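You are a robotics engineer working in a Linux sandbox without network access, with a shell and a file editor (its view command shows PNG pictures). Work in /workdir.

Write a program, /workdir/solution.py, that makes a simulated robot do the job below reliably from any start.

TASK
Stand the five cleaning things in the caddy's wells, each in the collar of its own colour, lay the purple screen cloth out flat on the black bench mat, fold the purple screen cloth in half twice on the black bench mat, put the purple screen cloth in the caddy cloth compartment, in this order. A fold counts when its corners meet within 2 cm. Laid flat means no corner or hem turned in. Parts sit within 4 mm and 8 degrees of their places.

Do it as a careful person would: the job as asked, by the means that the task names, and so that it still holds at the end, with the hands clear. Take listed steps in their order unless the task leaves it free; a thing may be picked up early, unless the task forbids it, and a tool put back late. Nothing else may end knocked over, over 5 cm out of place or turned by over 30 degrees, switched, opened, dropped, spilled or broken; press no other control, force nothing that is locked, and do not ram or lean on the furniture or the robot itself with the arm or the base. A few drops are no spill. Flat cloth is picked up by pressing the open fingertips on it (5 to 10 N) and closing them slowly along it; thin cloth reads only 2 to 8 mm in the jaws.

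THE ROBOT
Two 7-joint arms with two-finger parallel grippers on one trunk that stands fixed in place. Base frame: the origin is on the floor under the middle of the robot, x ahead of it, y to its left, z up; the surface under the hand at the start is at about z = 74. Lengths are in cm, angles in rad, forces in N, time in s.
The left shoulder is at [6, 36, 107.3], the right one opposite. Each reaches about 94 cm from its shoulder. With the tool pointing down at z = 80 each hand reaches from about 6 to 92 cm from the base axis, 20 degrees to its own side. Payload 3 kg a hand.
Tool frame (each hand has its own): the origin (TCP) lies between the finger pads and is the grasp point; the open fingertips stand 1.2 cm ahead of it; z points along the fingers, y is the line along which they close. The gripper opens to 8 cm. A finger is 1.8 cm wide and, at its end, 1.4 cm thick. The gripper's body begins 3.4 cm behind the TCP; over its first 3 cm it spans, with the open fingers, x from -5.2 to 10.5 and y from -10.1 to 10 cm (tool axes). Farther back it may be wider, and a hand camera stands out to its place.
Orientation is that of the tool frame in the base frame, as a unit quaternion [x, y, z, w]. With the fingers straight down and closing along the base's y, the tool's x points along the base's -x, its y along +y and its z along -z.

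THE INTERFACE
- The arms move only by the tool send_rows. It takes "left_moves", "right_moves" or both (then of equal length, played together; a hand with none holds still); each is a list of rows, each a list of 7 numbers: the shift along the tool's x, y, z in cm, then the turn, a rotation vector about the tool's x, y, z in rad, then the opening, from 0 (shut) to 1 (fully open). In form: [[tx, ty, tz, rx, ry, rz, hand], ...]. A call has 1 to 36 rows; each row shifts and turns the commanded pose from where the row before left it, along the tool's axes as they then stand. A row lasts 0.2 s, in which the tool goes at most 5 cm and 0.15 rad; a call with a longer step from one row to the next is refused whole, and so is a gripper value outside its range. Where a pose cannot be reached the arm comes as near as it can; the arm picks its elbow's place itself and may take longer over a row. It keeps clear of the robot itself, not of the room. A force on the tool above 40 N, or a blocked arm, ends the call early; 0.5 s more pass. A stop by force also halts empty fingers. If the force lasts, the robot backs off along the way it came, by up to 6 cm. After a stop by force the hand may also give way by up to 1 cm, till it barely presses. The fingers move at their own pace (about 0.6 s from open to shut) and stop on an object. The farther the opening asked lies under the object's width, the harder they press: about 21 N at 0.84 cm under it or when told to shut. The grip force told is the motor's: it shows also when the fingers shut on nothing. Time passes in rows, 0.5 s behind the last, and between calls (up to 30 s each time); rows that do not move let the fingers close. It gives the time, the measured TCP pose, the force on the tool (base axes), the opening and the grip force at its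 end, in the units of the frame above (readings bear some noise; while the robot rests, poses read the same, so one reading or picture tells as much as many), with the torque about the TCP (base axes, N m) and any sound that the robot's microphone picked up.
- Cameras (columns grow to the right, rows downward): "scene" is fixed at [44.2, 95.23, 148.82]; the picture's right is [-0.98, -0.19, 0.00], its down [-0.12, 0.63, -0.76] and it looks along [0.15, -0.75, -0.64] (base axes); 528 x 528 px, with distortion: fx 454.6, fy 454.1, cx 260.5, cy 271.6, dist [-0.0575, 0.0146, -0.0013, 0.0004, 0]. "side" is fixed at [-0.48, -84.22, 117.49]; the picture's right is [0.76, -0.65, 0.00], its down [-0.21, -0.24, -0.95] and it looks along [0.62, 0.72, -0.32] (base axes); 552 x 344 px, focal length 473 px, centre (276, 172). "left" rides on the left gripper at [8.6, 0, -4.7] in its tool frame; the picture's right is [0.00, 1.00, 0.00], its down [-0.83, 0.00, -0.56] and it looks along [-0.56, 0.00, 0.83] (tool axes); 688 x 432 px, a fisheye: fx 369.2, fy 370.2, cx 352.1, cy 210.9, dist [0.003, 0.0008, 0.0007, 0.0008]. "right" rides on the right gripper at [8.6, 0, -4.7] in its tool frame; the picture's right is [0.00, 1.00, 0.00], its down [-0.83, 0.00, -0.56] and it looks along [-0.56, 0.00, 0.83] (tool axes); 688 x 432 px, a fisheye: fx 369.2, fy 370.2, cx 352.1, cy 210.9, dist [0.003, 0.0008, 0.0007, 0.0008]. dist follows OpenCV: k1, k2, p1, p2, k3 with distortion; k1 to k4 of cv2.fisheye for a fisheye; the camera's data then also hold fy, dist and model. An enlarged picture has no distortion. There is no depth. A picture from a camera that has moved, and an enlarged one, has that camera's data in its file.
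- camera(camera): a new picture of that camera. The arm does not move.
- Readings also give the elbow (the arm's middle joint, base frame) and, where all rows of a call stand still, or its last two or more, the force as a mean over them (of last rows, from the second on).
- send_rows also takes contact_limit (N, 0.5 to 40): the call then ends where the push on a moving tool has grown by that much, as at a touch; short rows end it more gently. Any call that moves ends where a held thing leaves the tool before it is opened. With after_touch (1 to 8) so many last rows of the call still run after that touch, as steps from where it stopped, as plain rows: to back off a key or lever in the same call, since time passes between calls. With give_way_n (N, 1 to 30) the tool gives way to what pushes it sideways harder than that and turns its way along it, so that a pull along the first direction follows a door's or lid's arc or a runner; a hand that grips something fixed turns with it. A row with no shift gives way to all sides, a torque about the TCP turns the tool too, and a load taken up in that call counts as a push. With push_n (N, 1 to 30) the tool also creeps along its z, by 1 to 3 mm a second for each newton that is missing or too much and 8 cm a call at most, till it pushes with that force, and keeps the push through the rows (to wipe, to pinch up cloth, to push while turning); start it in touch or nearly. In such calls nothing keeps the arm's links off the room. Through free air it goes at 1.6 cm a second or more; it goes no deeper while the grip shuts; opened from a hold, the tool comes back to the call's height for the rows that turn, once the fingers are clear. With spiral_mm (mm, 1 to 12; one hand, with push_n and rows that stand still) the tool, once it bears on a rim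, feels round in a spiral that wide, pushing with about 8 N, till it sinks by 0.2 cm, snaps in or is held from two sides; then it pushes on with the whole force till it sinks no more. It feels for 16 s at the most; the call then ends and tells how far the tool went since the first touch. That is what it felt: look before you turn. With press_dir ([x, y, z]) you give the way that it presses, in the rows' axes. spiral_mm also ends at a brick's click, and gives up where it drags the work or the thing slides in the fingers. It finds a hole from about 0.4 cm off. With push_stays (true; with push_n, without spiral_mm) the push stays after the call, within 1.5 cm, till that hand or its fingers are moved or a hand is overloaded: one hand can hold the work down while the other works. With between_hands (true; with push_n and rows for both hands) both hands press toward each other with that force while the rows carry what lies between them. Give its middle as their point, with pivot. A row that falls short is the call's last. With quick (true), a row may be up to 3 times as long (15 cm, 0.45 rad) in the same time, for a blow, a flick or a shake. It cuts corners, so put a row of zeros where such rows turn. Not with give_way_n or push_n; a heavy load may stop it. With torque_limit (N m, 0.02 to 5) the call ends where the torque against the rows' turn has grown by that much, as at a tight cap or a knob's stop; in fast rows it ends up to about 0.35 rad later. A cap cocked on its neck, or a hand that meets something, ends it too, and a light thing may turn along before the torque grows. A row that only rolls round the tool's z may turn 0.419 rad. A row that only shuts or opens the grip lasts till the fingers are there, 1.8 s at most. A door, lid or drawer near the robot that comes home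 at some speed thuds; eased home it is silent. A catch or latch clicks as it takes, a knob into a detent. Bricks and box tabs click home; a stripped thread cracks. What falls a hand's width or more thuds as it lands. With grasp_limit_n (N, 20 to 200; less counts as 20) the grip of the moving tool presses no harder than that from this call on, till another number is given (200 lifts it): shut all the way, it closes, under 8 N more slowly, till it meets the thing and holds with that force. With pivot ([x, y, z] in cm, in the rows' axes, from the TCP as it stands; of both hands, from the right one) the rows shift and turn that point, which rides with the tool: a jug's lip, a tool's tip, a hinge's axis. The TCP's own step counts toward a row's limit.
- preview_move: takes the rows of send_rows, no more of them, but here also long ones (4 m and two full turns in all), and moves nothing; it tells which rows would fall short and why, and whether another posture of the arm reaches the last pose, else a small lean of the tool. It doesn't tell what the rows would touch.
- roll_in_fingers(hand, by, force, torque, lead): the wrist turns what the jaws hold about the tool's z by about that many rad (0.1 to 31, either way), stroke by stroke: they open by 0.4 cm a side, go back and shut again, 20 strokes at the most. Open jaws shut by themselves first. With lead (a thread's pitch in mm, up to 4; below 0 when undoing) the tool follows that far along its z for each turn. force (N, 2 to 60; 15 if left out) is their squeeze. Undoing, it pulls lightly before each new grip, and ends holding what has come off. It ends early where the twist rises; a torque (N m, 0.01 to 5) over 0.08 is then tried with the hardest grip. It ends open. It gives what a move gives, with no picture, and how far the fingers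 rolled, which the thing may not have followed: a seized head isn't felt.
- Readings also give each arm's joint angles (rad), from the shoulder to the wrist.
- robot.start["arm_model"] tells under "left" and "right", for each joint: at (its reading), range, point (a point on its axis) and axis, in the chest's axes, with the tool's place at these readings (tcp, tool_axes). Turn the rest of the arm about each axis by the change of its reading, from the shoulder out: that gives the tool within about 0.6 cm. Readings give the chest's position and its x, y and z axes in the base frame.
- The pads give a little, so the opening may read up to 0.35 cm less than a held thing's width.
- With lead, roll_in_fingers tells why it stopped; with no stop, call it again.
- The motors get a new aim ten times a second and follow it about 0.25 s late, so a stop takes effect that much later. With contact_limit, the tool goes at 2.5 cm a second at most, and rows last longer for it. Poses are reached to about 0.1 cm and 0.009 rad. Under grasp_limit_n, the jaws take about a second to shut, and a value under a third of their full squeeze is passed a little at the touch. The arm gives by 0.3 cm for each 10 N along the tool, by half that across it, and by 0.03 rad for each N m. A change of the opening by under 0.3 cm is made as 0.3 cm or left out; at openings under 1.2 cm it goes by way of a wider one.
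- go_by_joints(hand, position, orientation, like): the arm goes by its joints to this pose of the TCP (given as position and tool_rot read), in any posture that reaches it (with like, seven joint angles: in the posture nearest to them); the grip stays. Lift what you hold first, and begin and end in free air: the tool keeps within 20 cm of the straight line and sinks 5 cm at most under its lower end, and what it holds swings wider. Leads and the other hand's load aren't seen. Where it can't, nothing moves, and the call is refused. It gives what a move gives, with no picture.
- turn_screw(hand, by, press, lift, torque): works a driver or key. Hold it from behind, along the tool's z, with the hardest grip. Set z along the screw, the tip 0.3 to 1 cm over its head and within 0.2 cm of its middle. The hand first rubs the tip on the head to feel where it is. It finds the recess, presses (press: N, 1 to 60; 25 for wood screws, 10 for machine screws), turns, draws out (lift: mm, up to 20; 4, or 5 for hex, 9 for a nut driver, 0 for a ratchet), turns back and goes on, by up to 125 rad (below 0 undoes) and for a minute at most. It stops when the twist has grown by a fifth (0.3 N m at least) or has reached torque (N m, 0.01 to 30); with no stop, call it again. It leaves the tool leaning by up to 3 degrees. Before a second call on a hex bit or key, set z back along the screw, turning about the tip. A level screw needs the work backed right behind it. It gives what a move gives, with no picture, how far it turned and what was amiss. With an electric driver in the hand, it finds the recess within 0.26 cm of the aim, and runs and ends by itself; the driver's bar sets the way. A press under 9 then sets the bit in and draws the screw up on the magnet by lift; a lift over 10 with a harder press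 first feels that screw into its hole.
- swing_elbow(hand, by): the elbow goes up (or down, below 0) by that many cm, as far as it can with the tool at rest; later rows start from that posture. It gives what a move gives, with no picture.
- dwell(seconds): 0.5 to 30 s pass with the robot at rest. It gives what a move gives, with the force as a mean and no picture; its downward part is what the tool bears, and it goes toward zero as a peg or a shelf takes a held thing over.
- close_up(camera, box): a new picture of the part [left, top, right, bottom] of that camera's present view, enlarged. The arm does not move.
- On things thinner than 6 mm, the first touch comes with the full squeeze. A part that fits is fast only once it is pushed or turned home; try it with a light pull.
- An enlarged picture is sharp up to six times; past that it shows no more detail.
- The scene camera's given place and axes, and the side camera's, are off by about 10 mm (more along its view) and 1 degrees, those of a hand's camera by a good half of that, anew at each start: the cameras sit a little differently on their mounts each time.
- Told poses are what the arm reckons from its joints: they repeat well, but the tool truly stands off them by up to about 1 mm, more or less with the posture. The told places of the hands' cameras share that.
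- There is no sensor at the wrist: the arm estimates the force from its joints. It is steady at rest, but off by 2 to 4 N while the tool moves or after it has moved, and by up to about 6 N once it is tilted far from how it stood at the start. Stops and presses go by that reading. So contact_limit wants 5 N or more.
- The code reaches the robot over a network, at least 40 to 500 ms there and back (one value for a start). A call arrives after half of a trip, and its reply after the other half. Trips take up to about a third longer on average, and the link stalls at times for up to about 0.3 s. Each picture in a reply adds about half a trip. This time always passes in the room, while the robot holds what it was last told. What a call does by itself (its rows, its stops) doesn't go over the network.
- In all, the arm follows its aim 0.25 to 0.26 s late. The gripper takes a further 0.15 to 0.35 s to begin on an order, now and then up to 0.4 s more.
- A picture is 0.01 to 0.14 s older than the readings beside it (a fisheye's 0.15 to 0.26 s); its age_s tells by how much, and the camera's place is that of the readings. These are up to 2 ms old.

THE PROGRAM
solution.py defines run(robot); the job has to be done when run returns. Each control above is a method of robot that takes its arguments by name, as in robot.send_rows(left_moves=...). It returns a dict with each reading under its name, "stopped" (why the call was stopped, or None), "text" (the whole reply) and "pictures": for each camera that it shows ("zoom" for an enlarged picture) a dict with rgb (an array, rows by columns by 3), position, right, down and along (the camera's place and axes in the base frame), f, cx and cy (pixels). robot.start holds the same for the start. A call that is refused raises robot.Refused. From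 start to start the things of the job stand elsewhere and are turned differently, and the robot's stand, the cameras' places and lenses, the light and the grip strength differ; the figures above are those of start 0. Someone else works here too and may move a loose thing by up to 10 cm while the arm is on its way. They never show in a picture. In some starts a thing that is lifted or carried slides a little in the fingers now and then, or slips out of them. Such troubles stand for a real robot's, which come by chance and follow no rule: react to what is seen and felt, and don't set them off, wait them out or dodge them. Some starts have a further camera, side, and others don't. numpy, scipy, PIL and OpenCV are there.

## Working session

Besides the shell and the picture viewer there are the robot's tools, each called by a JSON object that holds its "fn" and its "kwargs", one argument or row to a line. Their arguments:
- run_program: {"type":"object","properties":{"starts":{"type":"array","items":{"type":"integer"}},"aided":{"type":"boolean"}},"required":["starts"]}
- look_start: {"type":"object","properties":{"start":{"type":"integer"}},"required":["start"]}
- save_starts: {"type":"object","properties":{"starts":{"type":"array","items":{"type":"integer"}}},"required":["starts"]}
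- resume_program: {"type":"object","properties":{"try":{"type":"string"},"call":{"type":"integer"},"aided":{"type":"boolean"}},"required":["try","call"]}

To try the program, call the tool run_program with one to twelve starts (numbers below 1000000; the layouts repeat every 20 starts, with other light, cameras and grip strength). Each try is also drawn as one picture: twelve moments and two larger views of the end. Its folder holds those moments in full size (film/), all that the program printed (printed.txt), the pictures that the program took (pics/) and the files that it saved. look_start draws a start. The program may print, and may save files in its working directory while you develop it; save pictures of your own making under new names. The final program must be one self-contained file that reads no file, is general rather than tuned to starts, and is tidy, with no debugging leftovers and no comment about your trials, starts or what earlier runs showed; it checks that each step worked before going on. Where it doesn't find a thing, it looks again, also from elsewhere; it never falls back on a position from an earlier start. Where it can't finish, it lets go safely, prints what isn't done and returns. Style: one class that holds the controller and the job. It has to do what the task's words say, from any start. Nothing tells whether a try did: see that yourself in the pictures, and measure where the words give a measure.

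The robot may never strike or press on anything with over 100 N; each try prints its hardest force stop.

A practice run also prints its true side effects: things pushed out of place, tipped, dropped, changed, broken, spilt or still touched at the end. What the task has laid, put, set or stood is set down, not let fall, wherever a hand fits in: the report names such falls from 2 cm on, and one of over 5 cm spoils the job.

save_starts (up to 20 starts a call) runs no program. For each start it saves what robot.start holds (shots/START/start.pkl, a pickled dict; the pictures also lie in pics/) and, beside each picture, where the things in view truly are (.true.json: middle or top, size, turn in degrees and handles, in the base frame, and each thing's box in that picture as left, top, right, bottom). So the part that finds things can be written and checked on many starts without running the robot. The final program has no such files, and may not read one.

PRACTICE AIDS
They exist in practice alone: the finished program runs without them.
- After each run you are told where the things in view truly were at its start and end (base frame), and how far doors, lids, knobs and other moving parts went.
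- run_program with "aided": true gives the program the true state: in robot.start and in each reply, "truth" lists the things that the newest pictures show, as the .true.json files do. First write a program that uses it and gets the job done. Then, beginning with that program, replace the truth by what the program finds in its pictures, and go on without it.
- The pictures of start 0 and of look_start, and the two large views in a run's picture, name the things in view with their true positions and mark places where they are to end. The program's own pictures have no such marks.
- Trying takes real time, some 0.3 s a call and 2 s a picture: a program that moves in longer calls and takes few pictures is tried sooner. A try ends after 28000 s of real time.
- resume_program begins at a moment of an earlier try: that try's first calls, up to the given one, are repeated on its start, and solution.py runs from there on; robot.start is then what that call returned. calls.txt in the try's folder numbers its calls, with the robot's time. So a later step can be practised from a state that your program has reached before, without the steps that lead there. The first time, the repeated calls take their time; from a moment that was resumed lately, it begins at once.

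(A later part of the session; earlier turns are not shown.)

```bash
cd /workdir && cat src/40_things.py src/50_stock.py
```

```text
    # ------------------------------------------------------------------ seeing the five things

    def balanced(self, view):
        return (view.rgb * (self.balance.get(view.camera, np.ones(3)) / 255)).astype(np.float32)

    def coloured(self, view, colour):
        """Mask of the pixels that have this colour."""
        hue, strength, light = cv2.split(cv2.cvtColor(cv2.GaussianBlur(self.balanced(view), (0, 0), 0.9),
                                                      cv2.COLOR_RGB2HSV))
        mask = (np.abs(self.wrap(hue - colour.hue)) < colour.spread) & (strength > colour.pale)
        return (mask & (strength * light > 0.035)).astype(np.uint8)

    def tint(self, view, colour):
        """How much of this colour each pixel holds; zero for any grey."""
        weights = np.cos(np.radians(colour.hue - np.array([0, 120, 240])))
        return cv2.GaussianBlur(self.balanced(view) @ weights.astype(np.float32), (0, 0), 0.8)

    def outline(self, view, thing, foot, axis, beyond=0.0):
        """Points on the outline of a thing's coloured part as the camera sees it, moved outward by beyond."""
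        levels, radii = np.array(thing.shape).T
        eye = self.camera_pose(view)[0] - foot
        eye_level = eye @ axis
        near = self.unit(eye - eye_level * axis)
        distance = max(eye @ near, 1e-3)
        side = np.linspace(0.4, thing.painted - 0.4 - thing.label[1] + thing.label[0], 14)
        side = side + (side > thing.label[0]) * (thing.label[1] - thing.label[0])
        slope = (np.interp(side + 0.05, levels, radii) - np.interp(side - 0.05, levels, radii)) / 0.1
        graze = np.arccos(np.clip((np.interp(side, levels, radii) + slope * (eye_level - side)) / distance, -0.9, 0.9))
        arc = np.linspace(-0.9, 0.9, 15) * graze[0]
        height = np.concatenate([side, side, np.full(15, thing.heel), np.full(9, thing.painted)])
        angle = np.concatenate([graze, -graze, arc if eye_level > 0 else np.pi + arc, np.linspace(-0.9, 0.9, 9)])
        outward = np.outer(np.cos(angle), near) + np.outer(np.sin(angle), np.cross(axis, near))
        points = foot + np.outer(height, axis) + np.interp(height, levels, radii)[:, None] * outward
        tangent = np.vstack([np.tile(axis, (28, 1)), np.cross(axis, outward[28:])])
        normal = self.unit(np.cross(tangent, points - foot - eye))
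        away = np.vstack([outward[:28], 0.3 * outward[28:43] - axis, np.tile(axis, (9, 1))])
        return points + beyond * normal * np.sign(np.sum(normal * away, 1))[:, None]

    def trace(self, view, tint, thing, foot, axis, reach):
        """Where the colour ends near each outline point: pixels, normals (per cm) and whether found."""
        middle = self.project(view, self.outline(view, thing, foot, axis))
        normal = (self.project(view, self.outline(view, thing, foot, axis, 0.1)) - middle) / 0.1
        scale = np.maximum(np.linalg.norm(normal, axis=1), 1.0)
        reach = np.maximum(reach, 3.0 / scale)
        offsets = np.outer(reach, np.linspace(-1, 1, 25))
        lines = middle[:, None] + offsets[..., None] * normal[:, None]
        profile = self.sample(tint, lines)
        inner, outer = profile[:, :4].mean(1), profile[:, -4:].mean(1)
        share = np.clip((profile - outer[:, None]) / np.maximum(inner - outer, 1e-3)[:, None], 0, 1)
        edge = ((share[:, 1:] + share[:, :-1]).mean(1) - 1) * reach
        found = (inner - outer > 0.04) & (outer < 0.45 * inner) & self.in_picture(view, lines).all(1)
        return middle + edge[:, None] * normal, normal / scale[:, None] ** 2, found

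    def fit_pose(self, views, thing, pose_of, values, stiffness, reaches=(0.5, 0.3, 0.2)):
        """Fit the values of pose_of(values) -> (foot, axis) to the colour's edges; also the share that agrees."""
        tints = [self.tint(view, thing) for view in views]
        start = values = np.array(values, float)

        def misfit(trial):
            parts = [np.sum((self.project(view, self.outline(view, thing, *pose_of(trial))) - pixels) * normal, 1)[found]
                     for view, (pixels, normal, found) in zip(views, traces)]
            return np.concatenate([(trial - start) * stiffness, *parts])

        for reach in reaches:
            traces = [self.trace(view, tint, thing, *pose_of(values), reach) for view, tint in zip(views, tints)]
            values = least_squares(misfit, values, loss="cauchy", f_scale=reach / 5, max_nfev=25).x
        return values, np.sum(np.abs(misfit(values)[len(start):]) < 0.1) / (52 * len(views))

    def resting(self, thing, values):
        """Foot and axis of a thing that stands at (x, y) or lies with its foot at (x, y) toward a heading."""
        floor = WELL_FLOOR if self.in_caddy(values[:2]) else BENCH
        if len(values) == 2:
            return self.at_height(values, floor), UP
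        rise = (max(radius for _, radius in thing.shape) - thing.shape[0][1]) / 5.5
        return self.at_height(values[:2], floor + thing.shape[0][1]), self.unit([*self.heading(values[2]), rise])

    def in_caddy(self, points, margin=0.0):
        local = self.placed([0, 0, -self.caddy[2]], *(np.asarray(points)[..., :2] - self.caddy[:2]).T)
        return np.all(np.abs(local) < CADDY / 2 + margin, axis=-1)

    def on_bench(self, point):
        """Whether a point lies on the part of the bench that is worked on, and not behind the leaflet."""
        x, y = self.placed([0, 0, -self.mat[2]], *(point[:2] - self.mat[:2]))
        ahead, beside = self.placed([0, 0, -self.caddy[2]], *(point[:2] - self.caddy[:2]))
        return abs(x) < 33 and -57 < y < 68 and not (ahead > WELL_ROW + 5 and abs(beside) < 24)

    def find_thing(self, view, name, near=None):
        """The best match of a thing in a view, standing or lying, or None; near is where it may still stand."""
        thing = THINGS[name]
        mask = self.coloured(view, thing)
        collar = self.well(thing) + (thing.collar + 0.6) * self.heading(np.arange(0, 360, 20)).T
        cv2.fillPoly(mask, [self.project(view, self.at_height(collar, COLLAR_TOP)).round().astype(np.int32)], 0)
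        soft = cv2.GaussianBlur(mask.astype(np.float32), (0, 0), 1.0)
        shifts = self.at_height(np.stack(np.meshgrid(*[np.arange(-2.4, 2.5, 0.3)] * 2), -1).reshape(-1, 1, 2), 0.0)

        def shifted(guess):
            foot, axis = self.resting(thing, guess)
            inner, outer = (self.sample(soft, self.project(view, shifts + self.outline(view, thing, foot, axis, beyond))).mean(1)
                            for beyond in (-0.3, 0.3))
            return np.max(inner - outer), np.r_[guess[:2] + shifts[np.argmax(inner - outer), 0, :2], guess[2:]]

        guesses = [] if near is None else [shifted(near[:2])]
        _, _, stats, middles = cv2.connectedComponentsWithStats(cv2.dilate(mask, np.ones((5, 5), np.uint8)))
        for k in 1 + np.argsort(-stats[1:, cv2.CC_STAT_AREA])[:6]:
            upright, lying = (self.on_level(view, middles[k], BENCH + h) for h in (thing.painted / 2, 1.5))
            size = stats[k, cv2.CC_STAT_AREA] * (np.linalg.norm(upright - view.origin) / view.focal[0]) ** 2
            if self.on_bench(upright) and 1.5 < size < 110:
                turned = [shifted(np.r_[lying[:2] - self.heading(a) * thing.painted / 2, a]) for a in range(0, 360, 12)]
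                guesses += [shifted(upright[:2]), *sorted(turned, key=lambda guess: -guess[0])[:2]]
        best = None
        for contrast, guess in guesses:
            if contrast > 0.28:
                values, agree = self.fit_pose([view], thing, lambda v: self.resting(thing, v), guess,
                                              np.array([0.02, 0.02, 0.002])[:len(guess)])
                score = (agree + contrast) / 2 + (0.1 if len(guess) == 2 else 0.0)
                if score > (best.score if best else 0.48):
                    foot, axis = self.resting(thing, values)
                    best = SimpleNamespace(foot=foot, axis=axis, standing=len(guess) == 2, score=score)
        return best

    # ------------------------------------------------------------------ seeing the caddy

    def well(self, thing, caddy=None):
        return self.placed(self.caddy if caddy is None else caddy, WELL_ROW, thing.well)

    def find_caddy(self, view):
        """Place the caddy by its five coloured collars; returns whether they were seen."""
        cell, low, high = 0.15, self.on_mat(-12, 18), self.on_mat(26, 68)
        maps = []
        for thing in THINGS.values():
            mask, seen = self.from_above(view, self.coloured(view, thing).astype(np.float32), low, high, cell, COLLAR_TOP)
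            span = np.hypot(*np.meshgrid(*[np.arange(-20, 21) * cell] * 2)) - thing.collar
            ring, outside = np.abs(span) < 0.14, np.abs(span - 0.45) < 0.14
            maps.append(cv2.filter2D(mask * seen, -1, (ring / ring.sum() - outside / outside.sum()).astype(np.float32)))
        best = (0.0, None)
        for turn in np.arange(-30.0, 30.1, 1.5):
            offsets = [self.placed([0, 0, turn], 0.0, thing.well) / cell for thing in THINGS.values()]
            score = sum(ndimage.shift(m, -np.round(offset), order=0) for m, offset in zip(maps, offsets))
            index = np.unravel_index(score.argmax(), score.shape)
            if score[index] > best[0]:
                best = (score[index], np.array([*(low + np.array(index) * cell - WELL_ROW * self.heading(turn)), turn]))
        if best[0] < 0.9:
            return False
        self.caddy = best[1]
        return self.fit_caddy(view, 1e-3) or len(self.stocked) > 2

    def fit_caddy(self, view, stiffness=0.3):
        """Refine the caddy's place on what shows of its collars; returns whether enough of them did."""
        caddy, things = self.caddy, list(THINGS.values())
        tints = [self.tint(view, thing) * cv2.dilate(self.coloured(view, thing), np.ones((7, 7), np.uint8))
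                 for thing in things]
        spokes, offsets = self.heading(np.arange(0, 360, 10)).T, np.linspace(-0.42, 0.42, 15)

        def misfit(trial):
            return np.concatenate([np.linalg.norm(points - self.well(thing, trial), axis=1) - thing.collar
                                   for thing, points in zip(things, ridges)] + [[1e-3, 1e-3, stiffness] * (trial - self.caddy)])

        for _ in range(3):
            ridges = []
            for thing, tint in zip(things, tints):
                lines = self.well(thing, caddy) + spokes[:, None] * (thing.collar + offsets)[:, None]
                pixels = self.project(view, self.at_height(lines, COLLAR_TOP))
                profile = self.sample(tint, pixels)
                peak = profile.max(1)
                good = (peak > 0.08) & (profile[:, [0, -1]].max(1) < 0.4 * peak) & self.in_picture(view, pixels).all(1)
                weight = np.maximum(profile - 0.5 * peak[:, None], 0)[good]
                ridges.append(np.einsum("ij,ijk->ik", weight / weight.sum(1, keepdims=True), lines[good]))
            caddy = least_squares(misfit, caddy, loss="cauchy", f_scale=0.06).x
        if np.sum(np.abs(misfit(caddy)[:-3]) < 0.1) < 12:
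            return False
        self.caddy = caddy
        return True


    def seated(self, view, thing):
        """Whether the mouth of a thing's well is filled by its colour or by its light label."""
        span = np.linspace(-0.45, 0.45, 7) * thing.collar
        mouth, deck = (self.project(view, self.at_height(self.placed(self.caddy, *np.meshgrid(x, thing.well + span)), COLLAR_TOP))
                       for x in (WELL_ROW + span, [WELL_ROW - 2.5]))
        light = [np.mean(self.sample(self.grey(view), pixels)) for pixels in (mouth, deck)]
        return np.mean(self.sample(self.coloured(view, thing), mouth)) + light[0] / light[1] > 0.6 * thing.collar
    # ------------------------------------------------------------------ keeping clear

    def surface(self, thing, foot, axis):
        """Points on the surface of a thing."""
        levels, radii = np.array(thing.shape).T
        heights = np.linspace(0, levels[-1], 9)
        across = self.unit(np.cross(axis, [0.6, 0.8, 0.1]))
        ring = self.heading(np.arange(0, 360, 45)).T @ [across, np.cross(axis, across)]
        return (foot + heights[:, None, None] * axis + np.interp(heights, levels, radii)[:, None, None] * ring).reshape(-1, 3)

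    def fixtures(self):
        """Points on the wall, on the caddy's rim and on the leaflet that leans behind it."""
        y, z = (a.ravel() for a in np.meshgrid(np.arange(-60.0, 70.0, 2.0), np.arange(0.0, 28.0, 2.0)))
        wall = np.column_stack([self.on_mat(np.full_like(y, WALL), y), BENCH + z])
        near = np.abs(y) < 36
        leaflet = np.column_stack([self.placed(self.caddy, WELL_ROW + 4.9 + 0.5 * z[near], y[near]), BENCH + z[near]])
        span = np.linspace(-0.5, 0.5, 26)
        rim = [self.placed(self.caddy, *(CADDY * np.column_stack(np.broadcast_arrays(x, y))).T)
               for x, y in ((span, -0.5), (span, 0.5), (-0.5, span), (0.5, span), (0.28, span))]
        return np.vstack([wall, leaflet, self.at_height(np.vstack(rim), COLLAR_TOP)])

    def neighbours(self, name):
        return {other: self.surface(THINGS[other], seen.foot, seen.axis) for other, seen in self.seen.items() if other != name}

    def clearance(self, position, stance, gap, points):
        """Distance from the points, and from the bench, to a hand whose fingers stand gap apart."""
        axes = self.tool(*stance)
        local = (points - position) @ axes
        boxes = (([-5.2, -10.1, -25.0], [10.5, 10.1, -3.4]), ([-0.9, -gap / 2 - 1.5, -3.4], [0.9, gap / 2 + 1.5, TIP]))
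        beyond = [np.maximum(low - local, local - high) for low, high in np.array(boxes)]
        distance = min(np.min(np.linalg.norm(np.maximum(b, 0), axis=1) + np.minimum(b.max(1), 0), initial=50) for b in beyond)
        return min(distance, position[2] - self.hang(stance) - BENCH)

    def hang(self, stance):
        """How far the gripper's body reaches below the TCP."""
        corners = np.array([[x, y, -3.4] for x in (-5.2, 10.5) for y in (-10.1, 10.1)])
        return -(corners @ self.tool(*stance)[2]).min()

    def grasps(self, hand, name, foot):
        """Stances for holding a thing that stands at foot, best first, each with what is in its way or None."""
        thing, position = THINGS[name], foot + THINGS[name].grip * UP
        others, fixed = self.neighbours(name), self.fixtures()
        options = []
        for pitch in (8, 20, 32, 44):
            for yaw in range(-90, 91, 15):
                if not self.reaches(hand, position, (yaw, pitch), 1.0):
                    continue
                room = {key: self.clearance(position, (yaw, pitch), thing.width + 2.4, points)
                        for key, points in (*others.items(), ("fixtures", fixed))}
                tightest = min(room, key=room.get)
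                if room["fixtures"] > 0.5:
                    cloth = self.clearance(position, (yaw, pitch), thing.width + 2.4, self.heap)
                    merit = min(room[tightest], 1.2) + 0.15 * min(cloth, 1.0) - pitch / 25 - abs(yaw) / 400
                    options.append((merit + 5 * (room[tightest] > 0.4), (yaw, pitch), None if room[tightest] > 0.4 else tightest))
        return [option[1:] for option in sorted(options, key=lambda option: -option[0])]

    def free_spot(self, name):
        """The place on the mat, within reach of both hands, that is farthest from everything else."""
        taken = np.vstack([self.fixtures(), self.heap, *self.neighbours(name).values()])[:, :2]
        spots = np.array([self.on_mat(x, y) for x in np.arange(-17.0, 6.0, 2.0) for y in np.arange(-22.0, 22.0, 2.0)])
        spots = spots[(np.abs(spots[:, 1]) < 15) & (spots[:, 0] > 44) & (spots[:, 0] < 68)]
        room = np.linalg.norm(spots[:, None] - taken, axis=2).min(1)
        return self.at_height(spots[np.argmax(np.minimum(room, 13) + 0.05 * spots[:, 1] - 0.02 * spots[:, 0])], BENCH)

    # ------------------------------------------------------------------ finding, taking and setting down

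    def scan(self, hand):
        """Take a picture and note the things that it shows well."""
        view = self.look(hand)
        for name in THINGS:
            found = None if name in self.stocked else self.find_thing(view, name, self.last_place.get(name))
            if found and (name not in self.seen or found.score > 0.75):
                self.seen[name] = found
        return view

    def note_heap(self, view):
        """Keep a rough dome over the crumpled cloth, to stay clear of it."""
        low, cell = self.on_mat(-30, -62), 1.0
        mask, seen = self.from_above(view, self.coloured(view, PURPLE), low, low + [60, 124], cell, BENCH + 3)
        depth = ndimage.distance_transform_edt(ndimage.binary_fill_holes(mask * seen)) * cell
        if np.count_nonzero(depth) > 60:
            self.heap = np.column_stack([low + np.argwhere(depth) * cell, BENCH + np.minimum(2.5 + 1.5 * depth[depth > 0], 9.5)])

    def outlooks(self, near):
        """Poses from which the hands' cameras see the whole bench, those nearest to a point first."""
        poses = [(hand, np.array([*self.on_mat(x, SIDE[hand] * y), 98.0]), (SIDE[hand] * yaw, 0)) for hand in HANDS
                 for x, y, yaw in ((-16, 30, 75), (-22, 42, 0), (-6, 44, 0), (2, 24, 50), (-14, 50, -60),
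                                   (-20, 10, 0), (-4, 14, 0), (-10, 12, -60))]
        poses = [pose for pose in poses if self.reaches(*pose)]
        return sorted(poses, key=lambda pose: np.linalg.norm(pose[1][:2] + 9 * self.heading(pose[2][0]) - near[:2]))

    def look_out(self, hand, position, stance):
        self.use(hand)
        self.travel(hand, position, stance, 1.0)
        self.note_heap(self.scan(hand))

    def search(self, name, near):
        """Look over the bench until a thing is found."""
        for outlook in self.outlooks(near):
            if name not in self.seen:
                self.look_out(*outlook)
        self.check(name in self.seen, f"the {name} was not found")

    def pick(self, hand, name, stance):
        """Grip a standing thing near its top. Returns its foot and axis in the tool's axes, or None."""
        thing, expected = THINGS[name], self.seen.pop(name).foot
        opening = (thing.width + 2.4) / 8
        level = 87.0 + max(self.hang(stance), TIP)
        back = (level - BENCH - thing.grip) * np.tan(np.radians(stance[1])) * self.heading(stance[0])
        self.use(hand)
        self.travel(hand, self.at_height(expected[:2] - back, level), stance, opening)
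        self.scan(hand)
        found = self.seen.get(name)
        if not found or not found.standing or np.linalg.norm(found.foot - expected) > 1.5:
            return None
        position = found.foot + thing.grip * UP
        top = self.at_height(position, found.foot[2] + thing.shape[-1][0] + TIP + 1.0)
        stopped = (self.move(step=2.0, **{hand: [(self.at_height(position, level), stance), (top,)]})
                   or self.go(hand, position, stance, step=0.5, rest=1, options={"contact_limit": 8}))
        found = self.find_thing(self.look(hand), name, found.foot)
        if not stopped and found and found.standing and np.linalg.norm(found.foot + thing.grip * UP - position) < 0.9:
            self.settle(hand, found.foot + thing.grip * UP, stance)
            self.move(**{hand: [(None, None, (thing.width + 0.8) / 8), (None, None, 0.0)]}, rest=4)
            if abs(self.width(hand) - thing.width) < max(0.5, 0.3 * thing.width):
                axes = self.orientation(hand)
                return SimpleNamespace(name=name, foot=(found.foot - self.position(hand)) @ axes, axis=UP @ axes)
        self.let_go(hand, opening)
        return None

    def let_go(self, hand, opening):
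        """Open the fingers a little and lift the hand straight off."""
        self.move(**{hand: [(None, None, opening)]}, rest=3)
        self.go(hand, self.at_height(self.position(hand), 87.0 + max(self.hang(self.stance(hand)), TIP)), step=1.5)

    def holding(self, hand, held):
        return self.opening[hand] == 0 and self.width(hand) > 0.4 * THINGS[held.name].width

    def check_grip(self, hand, held, view):
        """Measure anew how a thing sits in the fingers; returns whether it was seen there."""
        axes, position = self.orientation(hand), self.position(hand)

        def pose_of(values):
            turn = Rotation.from_rotvec([values[3], values[4], 0.0])
            return position + axes @ (turn.apply(held.foot) + values[:3]), axes @ turn.apply(held.axis)

        values, agree = self.fit_pose([view], THINGS[held.name], pose_of, np.zeros(5), np.array([0.3, 0.5, 0.1, 5.0, 1.0]),
                                      (0.8, 0.5, 0.3, 0.2))
        foot, axis = pose_of(values)
        held.foot, held.axis = (foot - position) @ axes, axis @ axes
        return agree > 0.4

    def hand_for(self, held, foot, stance):
        """Where the TCP has to be for the held thing's foot to be at this point."""
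        return foot - self.tool(*stance) @ held.foot

    def carry(self, hand, held, route, stance):
        """Carry a thing along a route, no higher than is needed; returns whether it is still held."""
        thing, start, first = THINGS[held.name], self.position(hand), self.stance(hand)
        foot = self.foot_of(hand, held)
        points = np.vstack([self.fixtures(), self.heap, *self.neighbours(held.name).values()])
        corners = np.array([foot, *route])[:, :2]
        way = np.vstack([np.linspace(a, b, 16) for a, b in zip(corners, corners[1:])])
        close = np.linalg.norm(points[:, None, :2] - way, axis=2).min(1) < max(r for _, r in thing.shape) + 1.5
        level = max(route[-1][2], np.max(points[close, 2], initial=BENCH) + 1.2)
        stances = [*np.linspace(first, [*stance, 0.0][:3], 16), *[stance] * (len(way) - 16)]
        while level < 86 and min(self.clearance(self.hand_for(held, self.at_height(spot, level), s), s, thing.width, points)
                                 for spot, s in zip(way[1:], stances[1:])) < 0.8:
            level += 1.0
        path = [(self.hand_for(held, self.at_height(spot, level), stance), stance) for spot in route]
        stopped = (self.go(hand, start + (level - foot[2]) * UP, step=1.0)
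                   or self.move(step=2.5, turn=6.0, rest=1, **{hand: [*path, (self.hand_for(held, route[-1], stance),)]}))
        return not stopped and self.holding(hand, held)

    def lower(self, hand, held, level, step):
        """Lower the held thing's foot to a level or until it touches; returns the height that it reached."""
        for limit in (6, 8):
            height = self.foot_of(hand, held)[2]
            if height > level + 0.75 and not self.go(hand, self.position(hand) - (height - level) * UP, step=step,
                                                     options={"contact_limit": limit}):
                break
        return self.foot_of(hand, held)[2]

    def foot_of(self, hand, held):
        return self.position(hand) + self.orientation(hand) @ held.foot

    def set_down(self, hand, held):
        """Stand the held thing on a free part of the mat."""
        thing, spot, pitch = THINGS[held.name], self.free_spot(held.name), self.stance(hand)[1]
        stance = next((s for s, _ in self.grasps(hand, held.name, spot) if abs(s[1] - pitch) < 5), (0, pitch))
        if self.carry(hand, held, [spot + 1.5 * UP], stance):
            self.check_grip(hand, held, self.look(hand))
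            self.lower(hand, held, BENCH - 0.4, 0.2)
        self.seen[held.name] = SimpleNamespace(foot=self.at_height(self.foot_of(hand, held), BENCH), axis=UP, standing=True)
        self.let_go(hand, (thing.width + 1.6) / 8)

    # ------------------------------------------------------------------ stocking the caddy

    def insert(self, held):
        """Stand the thing that the left hand holds in its well; returns whether it went in."""
        thing, stance = THINGS[held.name], (self.caddy[2], self.stance("left")[1])
        hover = COLLAR_TOP + 0.9
        route = [self.at_height(self.placed(self.caddy, WELL_ROW - back, thing.well), hover) for back in (7.0, 0.0)]
        if not self.carry("left", held, route, stance):
            return False
        for nudge in ((0, 0), (0.2, 0), (-0.2, 0), (0, 0.2), (0, -0.2)):
            view = self.look("left")
            if not self.fit_caddy(view) or not self.check_grip("left", held, view):
                return False
            goal = self.at_height(self.well(thing) + nudge, COLLAR_TOP + 0.4)
            self.settle("left", self.hand_for(held, goal, stance), stance)
            if (self.lower("left", held, COLLAR_TOP - 0.8, 0.1) < COLLAR_TOP - 0.55
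                    and self.lower("left", held, WELL_FLOOR - 0.3, 0.2) < WELL_FLOOR + 0.8):
                self.let_go("left", (self.width("left") + 0.7) / 8)
                return self.seated(self.look("left"), thing)
            self.go("left", self.hand_for(held, self.at_height(goal, hover), stance), step=0.5, rest=1)
        return False

    def locate_caddy(self):
        """Find the caddy beside the mat and note which things stand in their wells."""
        self.use("left")
        for x, y, z in ((3, 42.5, 92), (0, 36, 94), (-4, 48, 94), (-8, 42.5, 96)):
            self.travel("left", np.array([*self.on_mat(x, y), z]), (0, 5), 1.0)
            view = self.look("left")
            if self.find_caddy(view):
                break
        else:
            raise Unfinished("the caddy was not found")
        for name in list(self.stocked):
            self.seen[name].foot = self.at_height(self.well(THINGS[name]), WELL_FLOOR)
            if not self.seated(view, THINGS[name]):
                self.stocked.remove(name)
                del self.seen[name]

    def advance(self, name, shift=False):
        """Do the next thing that brings a thing nearer to its well, or (shift) only out of the way."""
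        self.search(name, self.last_place.get(name, self.mat))
        found = self.seen[name]
        self.last_place[name] = found.foot
        if not found.standing:
            raise Unfinished("lying")
        hand = "left" if found.foot[1] > -18 else "right"
        options = self.grasps(hand, name, found.foot)
        if not options:
            raise Unfinished(f"the {name} is out of reach")
        stance, blocker = options[0]
        if blocker and not shift:
            return self.advance(blocker, True)
        held = self.pick(hand, name, stance)
        if not held:
            return
        direct = hand == "left" and not shift and stance[1] < 25
        if direct and self.insert(held):
            self.stocked.append(name)
            self.seen[name] = SimpleNamespace(foot=self.at_height(self.well(THINGS[name]), WELL_FLOOR), axis=UP, standing=True)
            return
        if self.holding(hand, held):
            self.set_down(hand, held)
        else:
            self.last_place[name] = self.foot_of(hand, held)
            self.let_go(hand, 0.5)
        if direct:
            self.locate_caddy()

    def stock_caddy(self):
        self.locate_caddy()
        for side in SIDE.values():
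            self.look_out(*self.outlooks(self.on_mat(-20, 42 * side))[0])
        for name in THINGS:
            self.search(name, self.mat)
        for _ in range(30):
            missing = [name for name in THINGS if name not in self.stocked]
            if not missing:
                return
            self.advance(missing[0])
        raise Unfinished("not all things could be stood in their wells")
```

```bash
cd /workdir && cat src/60_clothsee.py src/70_cloth.py
```

```text
    # ------------------------------------------------------------------ seeing the cloth

    def cloth_shape(self, views, height=BENCH + 0.1):
        """The cloth's outline on the bench, counter-clockwise and evenly spaced, or None."""
        low = self.on_mat(-32, -62)
        cloth = clear = False
        for view in views:
            mask, seen = self.from_above(view, self.coloured(view, PURPLE).astype(np.float32), low, low + [64, 130], CELL, height)
            cloth, clear = cloth | (seen & (mask > 0.5)), clear | (seen & (mask <= 0.5))
        mask = ndimage.binary_opening(ndimage.binary_closing(cloth & ~clear, iterations=2))
        contours, _ = cv2.findContours(mask.astype(np.uint8), cv2.RETR_EXTERNAL, cv2.CHAIN_APPROX_NONE)
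        contour = max(contours, key=cv2.contourArea, default=None)
        if contour is None or cv2.contourArea(contour) * CELL ** 2 < 6:
            return None
        cells = contour[:, 0, ::-1]
        points = ndimage.gaussian_filter1d(low + cells * CELL, 1.2, axis=0, mode="wrap")
        if cv2.contourArea(points.astype(np.float32), oriented=True) < 0:
            points, cells = points[::-1], cells[::-1]
        sure = ~ndimage.binary_dilation(~(cloth | clear), iterations=3)[tuple(cells.T)]
        run = np.r_[0, np.cumsum(np.linalg.norm(np.diff(points, axis=0), axis=1))]
        even = np.arange(0, run[-1], CELL)
        points = np.column_stack([np.interp(even, run, column) for column in points.T])
        shape = SimpleNamespace(points=points, sure=np.interp(even, run, sure) > 0.99,
                                area=cv2.contourArea(contour) * CELL ** 2, middle=low + np.argwhere(mask).mean(0) * CELL)
        shape.corners = self.corners(shape)
        return shape

    def corners(self, shape):
        """The outline's pointed places, each with its two edges and how far it is from a flat right angle."""
        points, reach = shape.points, int(2.5 / CELL)
        before, after = points - np.roll(points, reach, 0), np.roll(points, -reach, 0) - points
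        turn = np.degrees(np.arctan2(before[:, 0] * after[:, 1] - before[:, 1] * after[:, 0], np.sum(before * after, 1)))
        found = []
        for k in np.flatnonzero((turn == ndimage.maximum_filter1d(turn, 2 * reach, mode="wrap")) & (turn > 35)):
            arcs = [(k + way * np.arange(int(0.7 / CELL), int(4.5 / CELL))) % len(points) for way in (1, -1)]
            if not shape.sure[np.r_[k, arcs[0][:12], arcs[1][:12]]].all():
                continue
            middles = np.array([points[arc].mean(0) for arc in arcs])
            edges = np.array([np.linalg.svd(points[arc] - middle)[2][0] for arc, middle in zip(arcs, middles)])
            edges *= np.sign(np.sum(edges * (middles - points[k]), 1))[:, None]
            normals = edges[:, ::-1] * [-1, 1]
            angle = np.degrees(np.arccos(np.clip(edges[0] @ edges[1], -1, 1)))
            if not 15 < angle < 150:
                continue
            tip = np.linalg.solve(normals, np.sum(normals * middles, 1))
            waviness = max(np.std((points[arc] - middle) @ normal) for arc, middle, normal in zip(arcs, middles, normals))
            blunt = np.linalg.norm(points - tip, axis=1).min()
            found.append(SimpleNamespace(tip=tip if blunt < 0.6 else points[k], edges=edges, inward=self.unit(edges.sum(0)),
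                                         angle=angle, index=k, flaw=abs(angle - 88) / 20 + waviness / 0.15 + blunt / 0.6))
        return found

    def rectangle(self, shape):
        """The least rectangle round an outline: its size and how much of it is filled; also the four
        points where the cloth's hems would meet, and how far the outline stays from each of them."""
        box = cv2.boxPoints(cv2.minAreaRect(shape.points.astype(np.float32))).astype(float)
        ends = box[np.argsort(box @ self.heading(self.mat[2]))].reshape(2, 2, 2)
        corners = np.array([end[np.argsort(-end[:, 1])] for end in ends])
        depth, width = corners[1, 0] - corners[0, 0], corners[0, 0] - corners[0, 1]
        size = np.linalg.norm([depth, width], axis=1)
        tips = []
        for corner in corners.reshape(4, 2):
            ways = self.unit([depth, width])
            ways *= np.sign(ways @ (box.mean(0) - corner))[:, None]
            local = (shape.points - corner) @ ways.T
            hems = [local[(np.abs(local[:, 1 - k] - 5.5) < 2) & (local[:, k] < size[k] / 2), k] for k in (0, 1)]
            tips.append(corner + [np.median(hem) if len(hem) else 0.0 for hem in hems] @ ways)
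        return SimpleNamespace(tips=np.array(tips), size=size, inward=self.unit(depth), leftward=self.unit(width),
                               middle=box.mean(0), filled=shape.area / size.prod(), shape=shape,
                               gaps=cdist(tips, shape.points).min(1))

    def side(self, box, way, shape=None):
        """The middle of that side of a rectangle's cloth which faces a way, also in a newer outline of it."""
        offsets = (shape or box.shape).points - box.middle
        return box.middle + way * np.median((offsets @ way)[(np.abs(offsets @ [-way[1], way[0]]) < (2.2 if shape else 3.5)) & (offsets @ way > 0)])

    def layers(self, box, slack=0.0):
        """1, 2 or 4 where a rectangle is the cloth laid flat, or neatly folded once or twice; else 0."""
        for count, size, over, filled, gap in ((1, (CLOTH, CLOTH), 2.4, 0.93, 1.1),
                                               (2, (CLOTH / 2, CLOTH), 1.5, 0.93, 1.2),
                                               (4, (CLOTH / 2, CLOTH / 2), 2.3, 0.88, 1.8)):
            excess = box.size - size
            if -0.5 < excess.min() and excess.max() < over and box.filled > filled and box.gaps.max() < gap + slack:
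                return count
        return 0

    def trailing(self, shape, direction):
        """The well formed corner that lies farthest in a direction, or else the outline's farthest point."""
        tip = shape.points[np.argmax(shape.points @ direction)]
        inward = self.bearing(shape.points[np.linalg.norm(shape.points - tip, axis=1) < 6].mean(0) - tip)
        blunt = SimpleNamespace(tip=tip, edges=self.heading(inward + np.array([-45, 45])).T, angle=90, flaw=3.5)
        corners = [c for c in shape.corners if c.tip @ direction > tip @ direction - 4 and c.angle < 125]
        return max([*corners, blunt], key=lambda c: c.tip @ direction - 2 * c.flaw)

    def hem_ends(self, shape):
        """Two clean corners with a whole hem between them, the one for the left hand first, or None."""
        options = []
        for a, b in ((a, b) for a in shape.corners for b in shape.corners if max(a.flaw, b.flaw) < 2.0):
            way, line = self.unit(a.tip - b.tip), self.bearing(a.tip - b.tip)
            if (abs(np.linalg.norm(a.tip - b.tip) - CLOTH) < 1.5 and min(np.max(a.edges @ -way), np.max(b.edges @ way)) > 0.95
                    and -15 < line < 140 and self.can_pinch("left", a.tip) and self.can_pinch("right", b.tip)):
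                options.append((a.flaw + b.flaw + abs(line - 90) / 60 + 1.5 * np.argmax(a.edges @ -way), (a, b)))
        return min(options, key=lambda option: option[0])[1] if options else None

    # ------------------------------------------------------------------ handling the cloth

    def spot(self, depth, across=0.0, height=BENCH):
        """A point at a depth from the bench's front edge, across from the lane that both hands reach well."""
        return self.at_height(self.on_mat(depth - FRONT, np.clip(-self.mat[1] - 2, -8.0, 4.0) + across), height)

    def leaning(self, yaw, lean, toward):
        """The stance at a yaw in which the fingers lean toward a bearing."""
        return (yaw, *(lean * self.heading(toward - yaw)))

    def pose_at(self, hand, position, yaw):
        """A position with the stance at this yaw that leans least and still reaches it."""
        stances = [self.leaning(yaw, lean, self.azimuth(hand, position)) for lean in (0, 4, -4, 8, -8, 12, -12, 16, 20)]
        return np.array(position, float), next((s for s in stances if self.reaches(hand, position, s, 0.7)), stances[0])

    def can_pinch(self, hand, point):
        return self.reaches(hand, self.at_height(point, BENCH + TIP), (self.azimuth(hand, point), 0), 0.5)

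    def overlook(self, hand, point, height=40.0):
        """The cloth's outline, seen from nearly straight above a point, or None."""
        for pitch in (-25, -15, -5, 5, 15):
            sight = self.heading(pitch + 27)
            eye = self.at_height(point, BENCH) + height * np.array([-sight[1], 0, sight[0]])
            position = eye - self.tool(0, pitch) @ [8.6, 0, -4.7]
            if self.reaches(hand, position, (0, pitch), 1.0):
                break
        self.travel(hand, position, (0, pitch), 0.2)
        return self.cloth_shape([self.look(hand)])

    def find_cloth(self, height=46.0):
        """The cloth's outline, looked for first where it was left and then all over the bench."""
        for place in (self.cloth_place, self.spot(21), self.on_mat(-3, -41), self.on_mat(-3, 35)):
            shape = None
            for _ in range(0 if place is None else 3):
                hand = "left" if place[1] > self.spot(21, 6)[1] else "right"
                self.use(hand)
                shape = self.overlook(hand, place, height)
                if not shape or shape.sure.mean() > 0.99:
                    break
                place, height = shape.middle, 46.0
            if shape:
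                self.cloth_place = shape.middle
                return shape
        raise Unfinished("the cloth was not found")

    def has_cloth(self, *hands):
        return all(0.07 < self.width(hand) < 1.5 and self.opening[hand] == 0 for hand in hands)

    def apart(self):
        return float(np.linalg.norm(self.position("left") - self.position("right")))

    def hover(self, poses, gap):
        """Bring one or both hands over their poses; two of them turn before they come near each other."""
        if len(poses) == 2:
            self.move(**{h: [(self.at_height(p, 92.0) + [0, SIDE[h] * max(17 - abs(p[1] - self.spot(0)[1]), 0), 0], s, gap / 8)]
                         for h, (p, s) in poses.items()})
        self.move(**{h: [(self.at_height(p, 89.0), s, gap / 8)] for h, (p, s) in poses.items()})

    def touch(self, poses, gap, force):
        """Set the fingertips of one or both hands, gap apart, down on the cloth."""
        self.move(step=2.0, **{h: [(self.at_height(p, BENCH + 4.8), s, gap / 8)] for h, (p, s) in poses.items()})
        self.check(all(self.arrived(h, self.at_height(p, BENCH + 4.8), s, 0.6) for h, (p, s) in poses.items()),
                   "a hand did not reach the cloth")
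        self.move(step=0.8, options={"contact_limit": 8}, **{h: [(self.at_height(p, BENCH + TIP + 0.65),)] for h, (p, _) in poses.items()})
        self.send({h: [[0.0] * 6 + [gap / 8]] * 2 for h in poses}, push_n=force)

    def gather(self, hands, gap, end, force, toward=(0.0, 0.0)):
        """Close the pressed fingertips slowly from gap to end; the finger on the side `toward` stays in place."""
        for _ in range(3):
            gaps = np.r_[gap, np.arange(gap - 0.4, max(end, 1.3), -0.4), [g for g in (0.9, 0.45) if end < g < gap], [end] * 4]
            ways = {h: self.at_height(toward, 0.0) @ self.orientation(h) / 2 for h in hands}
            rows = {h: [[*(ways[h] * shut).tolist(), 0.0, 0.0, 0.0, g / 8] for g, shut in zip(gaps, -np.diff(np.r_[gap, gaps]))]
                    for h in hands}
            if not self.send(rows, push_n=force):
                return
            gap = max(end, *(self.width(h) for h in hands))

    def pinch(self, poses, gap, force=7, toward=(0.0, 0.0)):
        """Pinch up the cloth with one or both hands; returns whether they hold it."""
        self.touch(poses, gap, force)
        self.gather(poses, gap, 0.0, force, toward)
        self.move(step=0.6, rest=1, **{h: [(self.position(h) + 1.2 * UP, None, 0.0)] for h in poses})
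        if self.has_cloth(*poses):
            return True
        self.release(*poses)
        return False

    def lift_off(self, *hands):
        self.move(step=2.0, **{h: [(self.at_height(self.position(h), max(89.0, self.position(h)[2])),)] for h in hands})

    def release(self, *hands, gap=4.0):
        """Open the fingers where they are and lift them off."""
        self.move(rest=3, **{h: [(None, None, gap / 8)] for h in hands})
        self.lift_off(*hands)

    def take(self, hand, corner, hem, along=1.3, across=3.2, gap=4.0):
        """Pinch the cloth at a corner, a little along one of its hems, closing along the other."""
        for attempt in range(3):
            yaw = self.azimuth(hand, corner.tip) - SIDE[hand] * 45
            yaw += self.wrap(self.bearing(corner.edges[hem]) - yaw)
            if not -185 < SIDE[hand] * (yaw - self.azimuth(hand, corner.tip)) < 95:
                yaw -= 180 * np.sign(yaw)
            self.travel(hand, *self.pose_at(hand, self.at_height(corner.tip, 89.0), yaw), 0.2)
            shape = self.cloth_shape([self.look(hand)])
            self.check(shape and cdist([corner.tip], shape.points).min() < 2.0, "the cloth's corner was not where it had been seen")
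            corner = min((c for c in shape.corners if np.linalg.norm(c.tip - corner.tip) < 2.5), key=lambda c: c.flaw, default=corner)
            yaw += self.wrap(self.bearing(corner.edges[hem]) - yaw, 180)
            point = corner.tip + (along + 0.3 * attempt) * corner.edges[hem] + (across + 0.5 * attempt) * corner.edges[1 - hem]
            if self.pinch({hand: self.pose_at(hand, self.at_height(point, BENCH + 2), yaw)}, gap + 0.8 * attempt):
                return
        raise Unfinished("the cloth's corner could not be pinched")

    def tow(self, step=2.5, **paths):
        """Lead the held cloth along a path for each hand."""
        self.check(not self.move(step=step, rest=1, **paths) and self.has_cloth(*paths), "the cloth was lost on the way")

    def lead(self, hand, points, yaw, step=2.5):
        """Lead the cloth with one hand through points given as (depth, across, height)."""
        self.tow(step, **{hand: [self.pose_at(hand, self.spot(*point), yaw) for point in points]})

    def lead_both(self, points, apart, yaws=(-90, 90), step=2.5):
        """The same with both hands side by side; the points are for the middle between them."""
        self.tow(step, **{hand: [self.pose_at(hand, self.spot(depth, across + SIDE[hand] * apart / 2, height), yaw)
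                                 for depth, across, height in points] for hand, yaw in zip(HANDS, yaws)})

    def pause(self):
        """Let the hanging cloth come to rest."""
        self.call("dwell", seconds=1.5)

    def stretch(self, most):
        """Draw the hands apart until the cloth between them is taut; returns how far apart they are."""
        self.go("left", self.position("left") + [0, max(most - self.apart(), 0.1), 0], step=0.25, options={"contact_limit": 5})
        return self.apart()

    def let_down(self):
        """Lower whatever cloth the hands still hold onto the mat, let go, and take the hands away."""
        hands = [hand for hand in HANDS if self.has_cloth(hand)]
        if hands:
            middle = np.mean([self.position(hand) for hand in hands], axis=0)
            if middle[2] > 80 or middle[0] < self.spot(3)[0]:
                goal = self.spot(18, 0, 78.5)
                shifts = [self.at_height(goal, max(middle[2], 86.0)) - middle, goal - middle]
                self.move(step=2.5, **{hand: [(self.position(hand) + shift,) for shift in shifts] for hand in hands})
                self.cloth_place = goal[:2]
            self.release(*hands)
        self.part()

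    def part(self):
        """Lift both hands and take them to their own sides."""
        self.lift_off(*HANDS)
        if self.apart() < 34:
            self.move(**{h: [(self.position(h) + [0, SIDE[h] * 14, 3],)] for h in HANDS})

    # ------------------------------------------------------------------ laying the cloth out

    def toss(self, shape):
        """Take the cloth up by its middle and trail it out on the mat, so that a corner lies free at its right end."""
        hand = "right" if self.can_pinch("right", shape.middle) else "left"
        self.use(hand)
        pose = self.pose_at(hand, self.at_height(shape.middle, BENCH + 3.5), 0)
        self.travel(hand, self.at_height(pose[0], 90.0), pose[1], 0.75)
        self.go(hand, pose[0], step=1.0, options={"contact_limit": 6})
        self.move(rest=3, **{hand: [(None, None, 0.0)]})
        self.check(self.has_cloth(hand) or self.pinch({hand: pose}, 5.0), "the cloth could not be taken up")
        self.cloth_place = self.spot(19, -6)[:2]
        start = -34 if hand == "right" else -10
        self.tow(3.0, **{hand: [self.pose_at(hand, point, 0) for point in (self.at_height(pose[0], 112.0), self.spot(19, start, 114.0))]})
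        self.pause()
        self.lead(hand, [(19, start, 106.0), (19, 5, 80.0), (19, 11, 78.0)], 0, 3.0)
        self.release(hand)

    def free_corner(self, hand, point, way):
        shape = self.overlook(hand, point)
        self.check(shape, "the cloth was not where it had been laid")
        return self.trailing(shape, self.heading(way))

    def hold_across(self, shape):
        """Get two corners into the hands, as a rule opposite ones: trailed by one, the cloth shows the other at its end."""
        corner = min((c for c in shape.corners if c.flaw < 1.6 and self.can_pinch("right", c.tip)
                      and abs(self.wrap(self.bearing(c.edges[1]) - 75)) < 125), key=lambda c: c.flaw, default=None)
        if corner is None or shape.area < 280:
            self.toss(shape)
            self.use("right")
            corner = self.free_corner("right", self.spot(21, -10), -90)
        self.cloth_place = self.spot(17, -16)[:2]
        self.use("right")
        self.take("right", corner, 1)
        across = self.position("right")[1] - self.spot(0)[1]
        self.lead("right", [(19, across / 2, 100.0), (17, 7, 121.0)], 135, 3.5)
        self.pause()
        self.lead("right", [(17, 7, 118.5), (17, -2, 114.5), (17, -12, 109.0), (17, -35, 83.0), (17, -42, 77.5)], 135, 3.0)
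        self.take("left", self.free_corner("left", self.spot(17, -6), 90), 1, 1.5, 6.5)

    def hold_along(self):
        """Trail the cloth by its diagonal, which shows a third corner, and move the left hand to that one."""
        yaws = (self.stance("left")[0] + self.wrap(-45 - self.stance("left")[0], 180), 135)
        near = max(4.0, 36.0 - self.spot(0)[0])
        self.cloth_place = self.spot(near + 18)[:2]
        self.lead_both([(17, -10, 96.0), (near + 4, -1, 103.0)], np.clip(self.apart() - 4, 21, 28), yaws, 3.0)
        apart = self.stretch(40.0) - 1.2
        if apart < 28.5:
            return
        self.pause()
        self.lead_both([(near + depth, -1, height) for depth, height in ((0, 102.0), (0, 98.5), (6, 95.5), (11, 91.5), (23, 80.0), (27, 78.0))],
                       apart, yaws)
        self.release("left")
        self.go("right", None, self.leaning(135, 24, 80))
        corner = self.free_corner("left", self.spot(near + 14), 195)
        hem = self.position("right")[:2] - corner.tip
        self.check(19 < np.linalg.norm(hem) < 32, "no neighbouring corner lay free")
        self.take("left", corner, int(np.argmax(corner.edges @ hem)))

    def take_hem(self, ends):
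        """Take two neighbouring corners, one in each hand."""
        self.use("right")
        for hand, corner, other in (("right", ends[1], ends[0]), ("left", ends[0], ends[1])):
            self.take(hand, corner, int(np.argmax(corner.edges @ (other.tip - corner.tip))))

    def lay(self):
        """Lay the cloth down toward the robot, so that the hem that was held unfolds over the bench's edge."""
        self.cloth_place = self.spot(19)[:2]
        self.lead_both([(22, 0, 98.0), (20, 0, 109.0)], min(self.apart(), 24) - 2, step=3.0)
        apart = self.stretch(28.5) - 0.7
        self.check(apart > 22.0, "the cloth was not held by the ends of a hem")
        self.pause()
        self.lead_both([(34, 0, 109.0), (34, 0, 105.5), (27, 0, 102.0), (21, 0, 97.5), (5, 0, 81.0), (-3, 0, 77.5)], apart, step=2.0)
        self.release(*HANDS)

    def draw_back(self):
        """Press on the far hem and slide the cloth back over the edge onto the mat, which smooths it."""
        self.use("right")
        shape = self.overlook("right", self.spot(15), 42.0)
        self.check(shape and shape.area > 450, "the cloth did not lie open")
        points = ndimage.gaussian_filter1d(shape.points, 2, axis=0, mode="wrap")
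        poses = {}
        for hand in HANDS:
            corner = points[np.argmax(points @ [1.0, SIDE[hand]])]
            poses[hand] = self.pose_at(hand, self.at_height(corner - [1.8, SIDE[hand] * 2.8], BENCH + 2), -SIDE[hand] * 60)
        self.check(poses["left"][0][1] - poses["right"][0][1] > 17, "the cloth did not lie open")
        self.hover(poses, 0.0)
        self.touch(poses, 0.0, 5)
        goals = {h: self.pose_at(h, [self.spot(34.0)[0], *self.position(h)[1:]], -SIDE[h] * 60) for h in HANDS}
        self.move(step=0.7, rest=1, options={"push_n": 5}, **{h: [goal] for h, goal in goals.items()})
        self.part()
        self.cloth_place = self.spot(21)[:2]

    def smooth(self, box):
        """Brush the corners that are curled in outward with a shut fingertip."""
        for tip in box.tips[box.gaps > 0.75]:
            hand, out = "left" if tip[1] > box.middle[1] else "right", self.unit(tip - box.middle)
            yaw = self.wrap(self.bearing(out) + SIDE[hand] * 20, 180) - SIDE[hand] * 20
            end, stance = self.pose_at(hand, self.at_height(tip, BENCH + TIP + 0.4), yaw)
            start = end - 7.0 * self.at_height(out, 0.0)
            self.use(hand)
            self.travel(hand, start + 3 * UP, stance, 0.0)
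            self.move(step=0.4, rest=2, options={"contact_limit": 8}, **{hand: [(start,), (end,)]})
            self.lift_off(hand)
```

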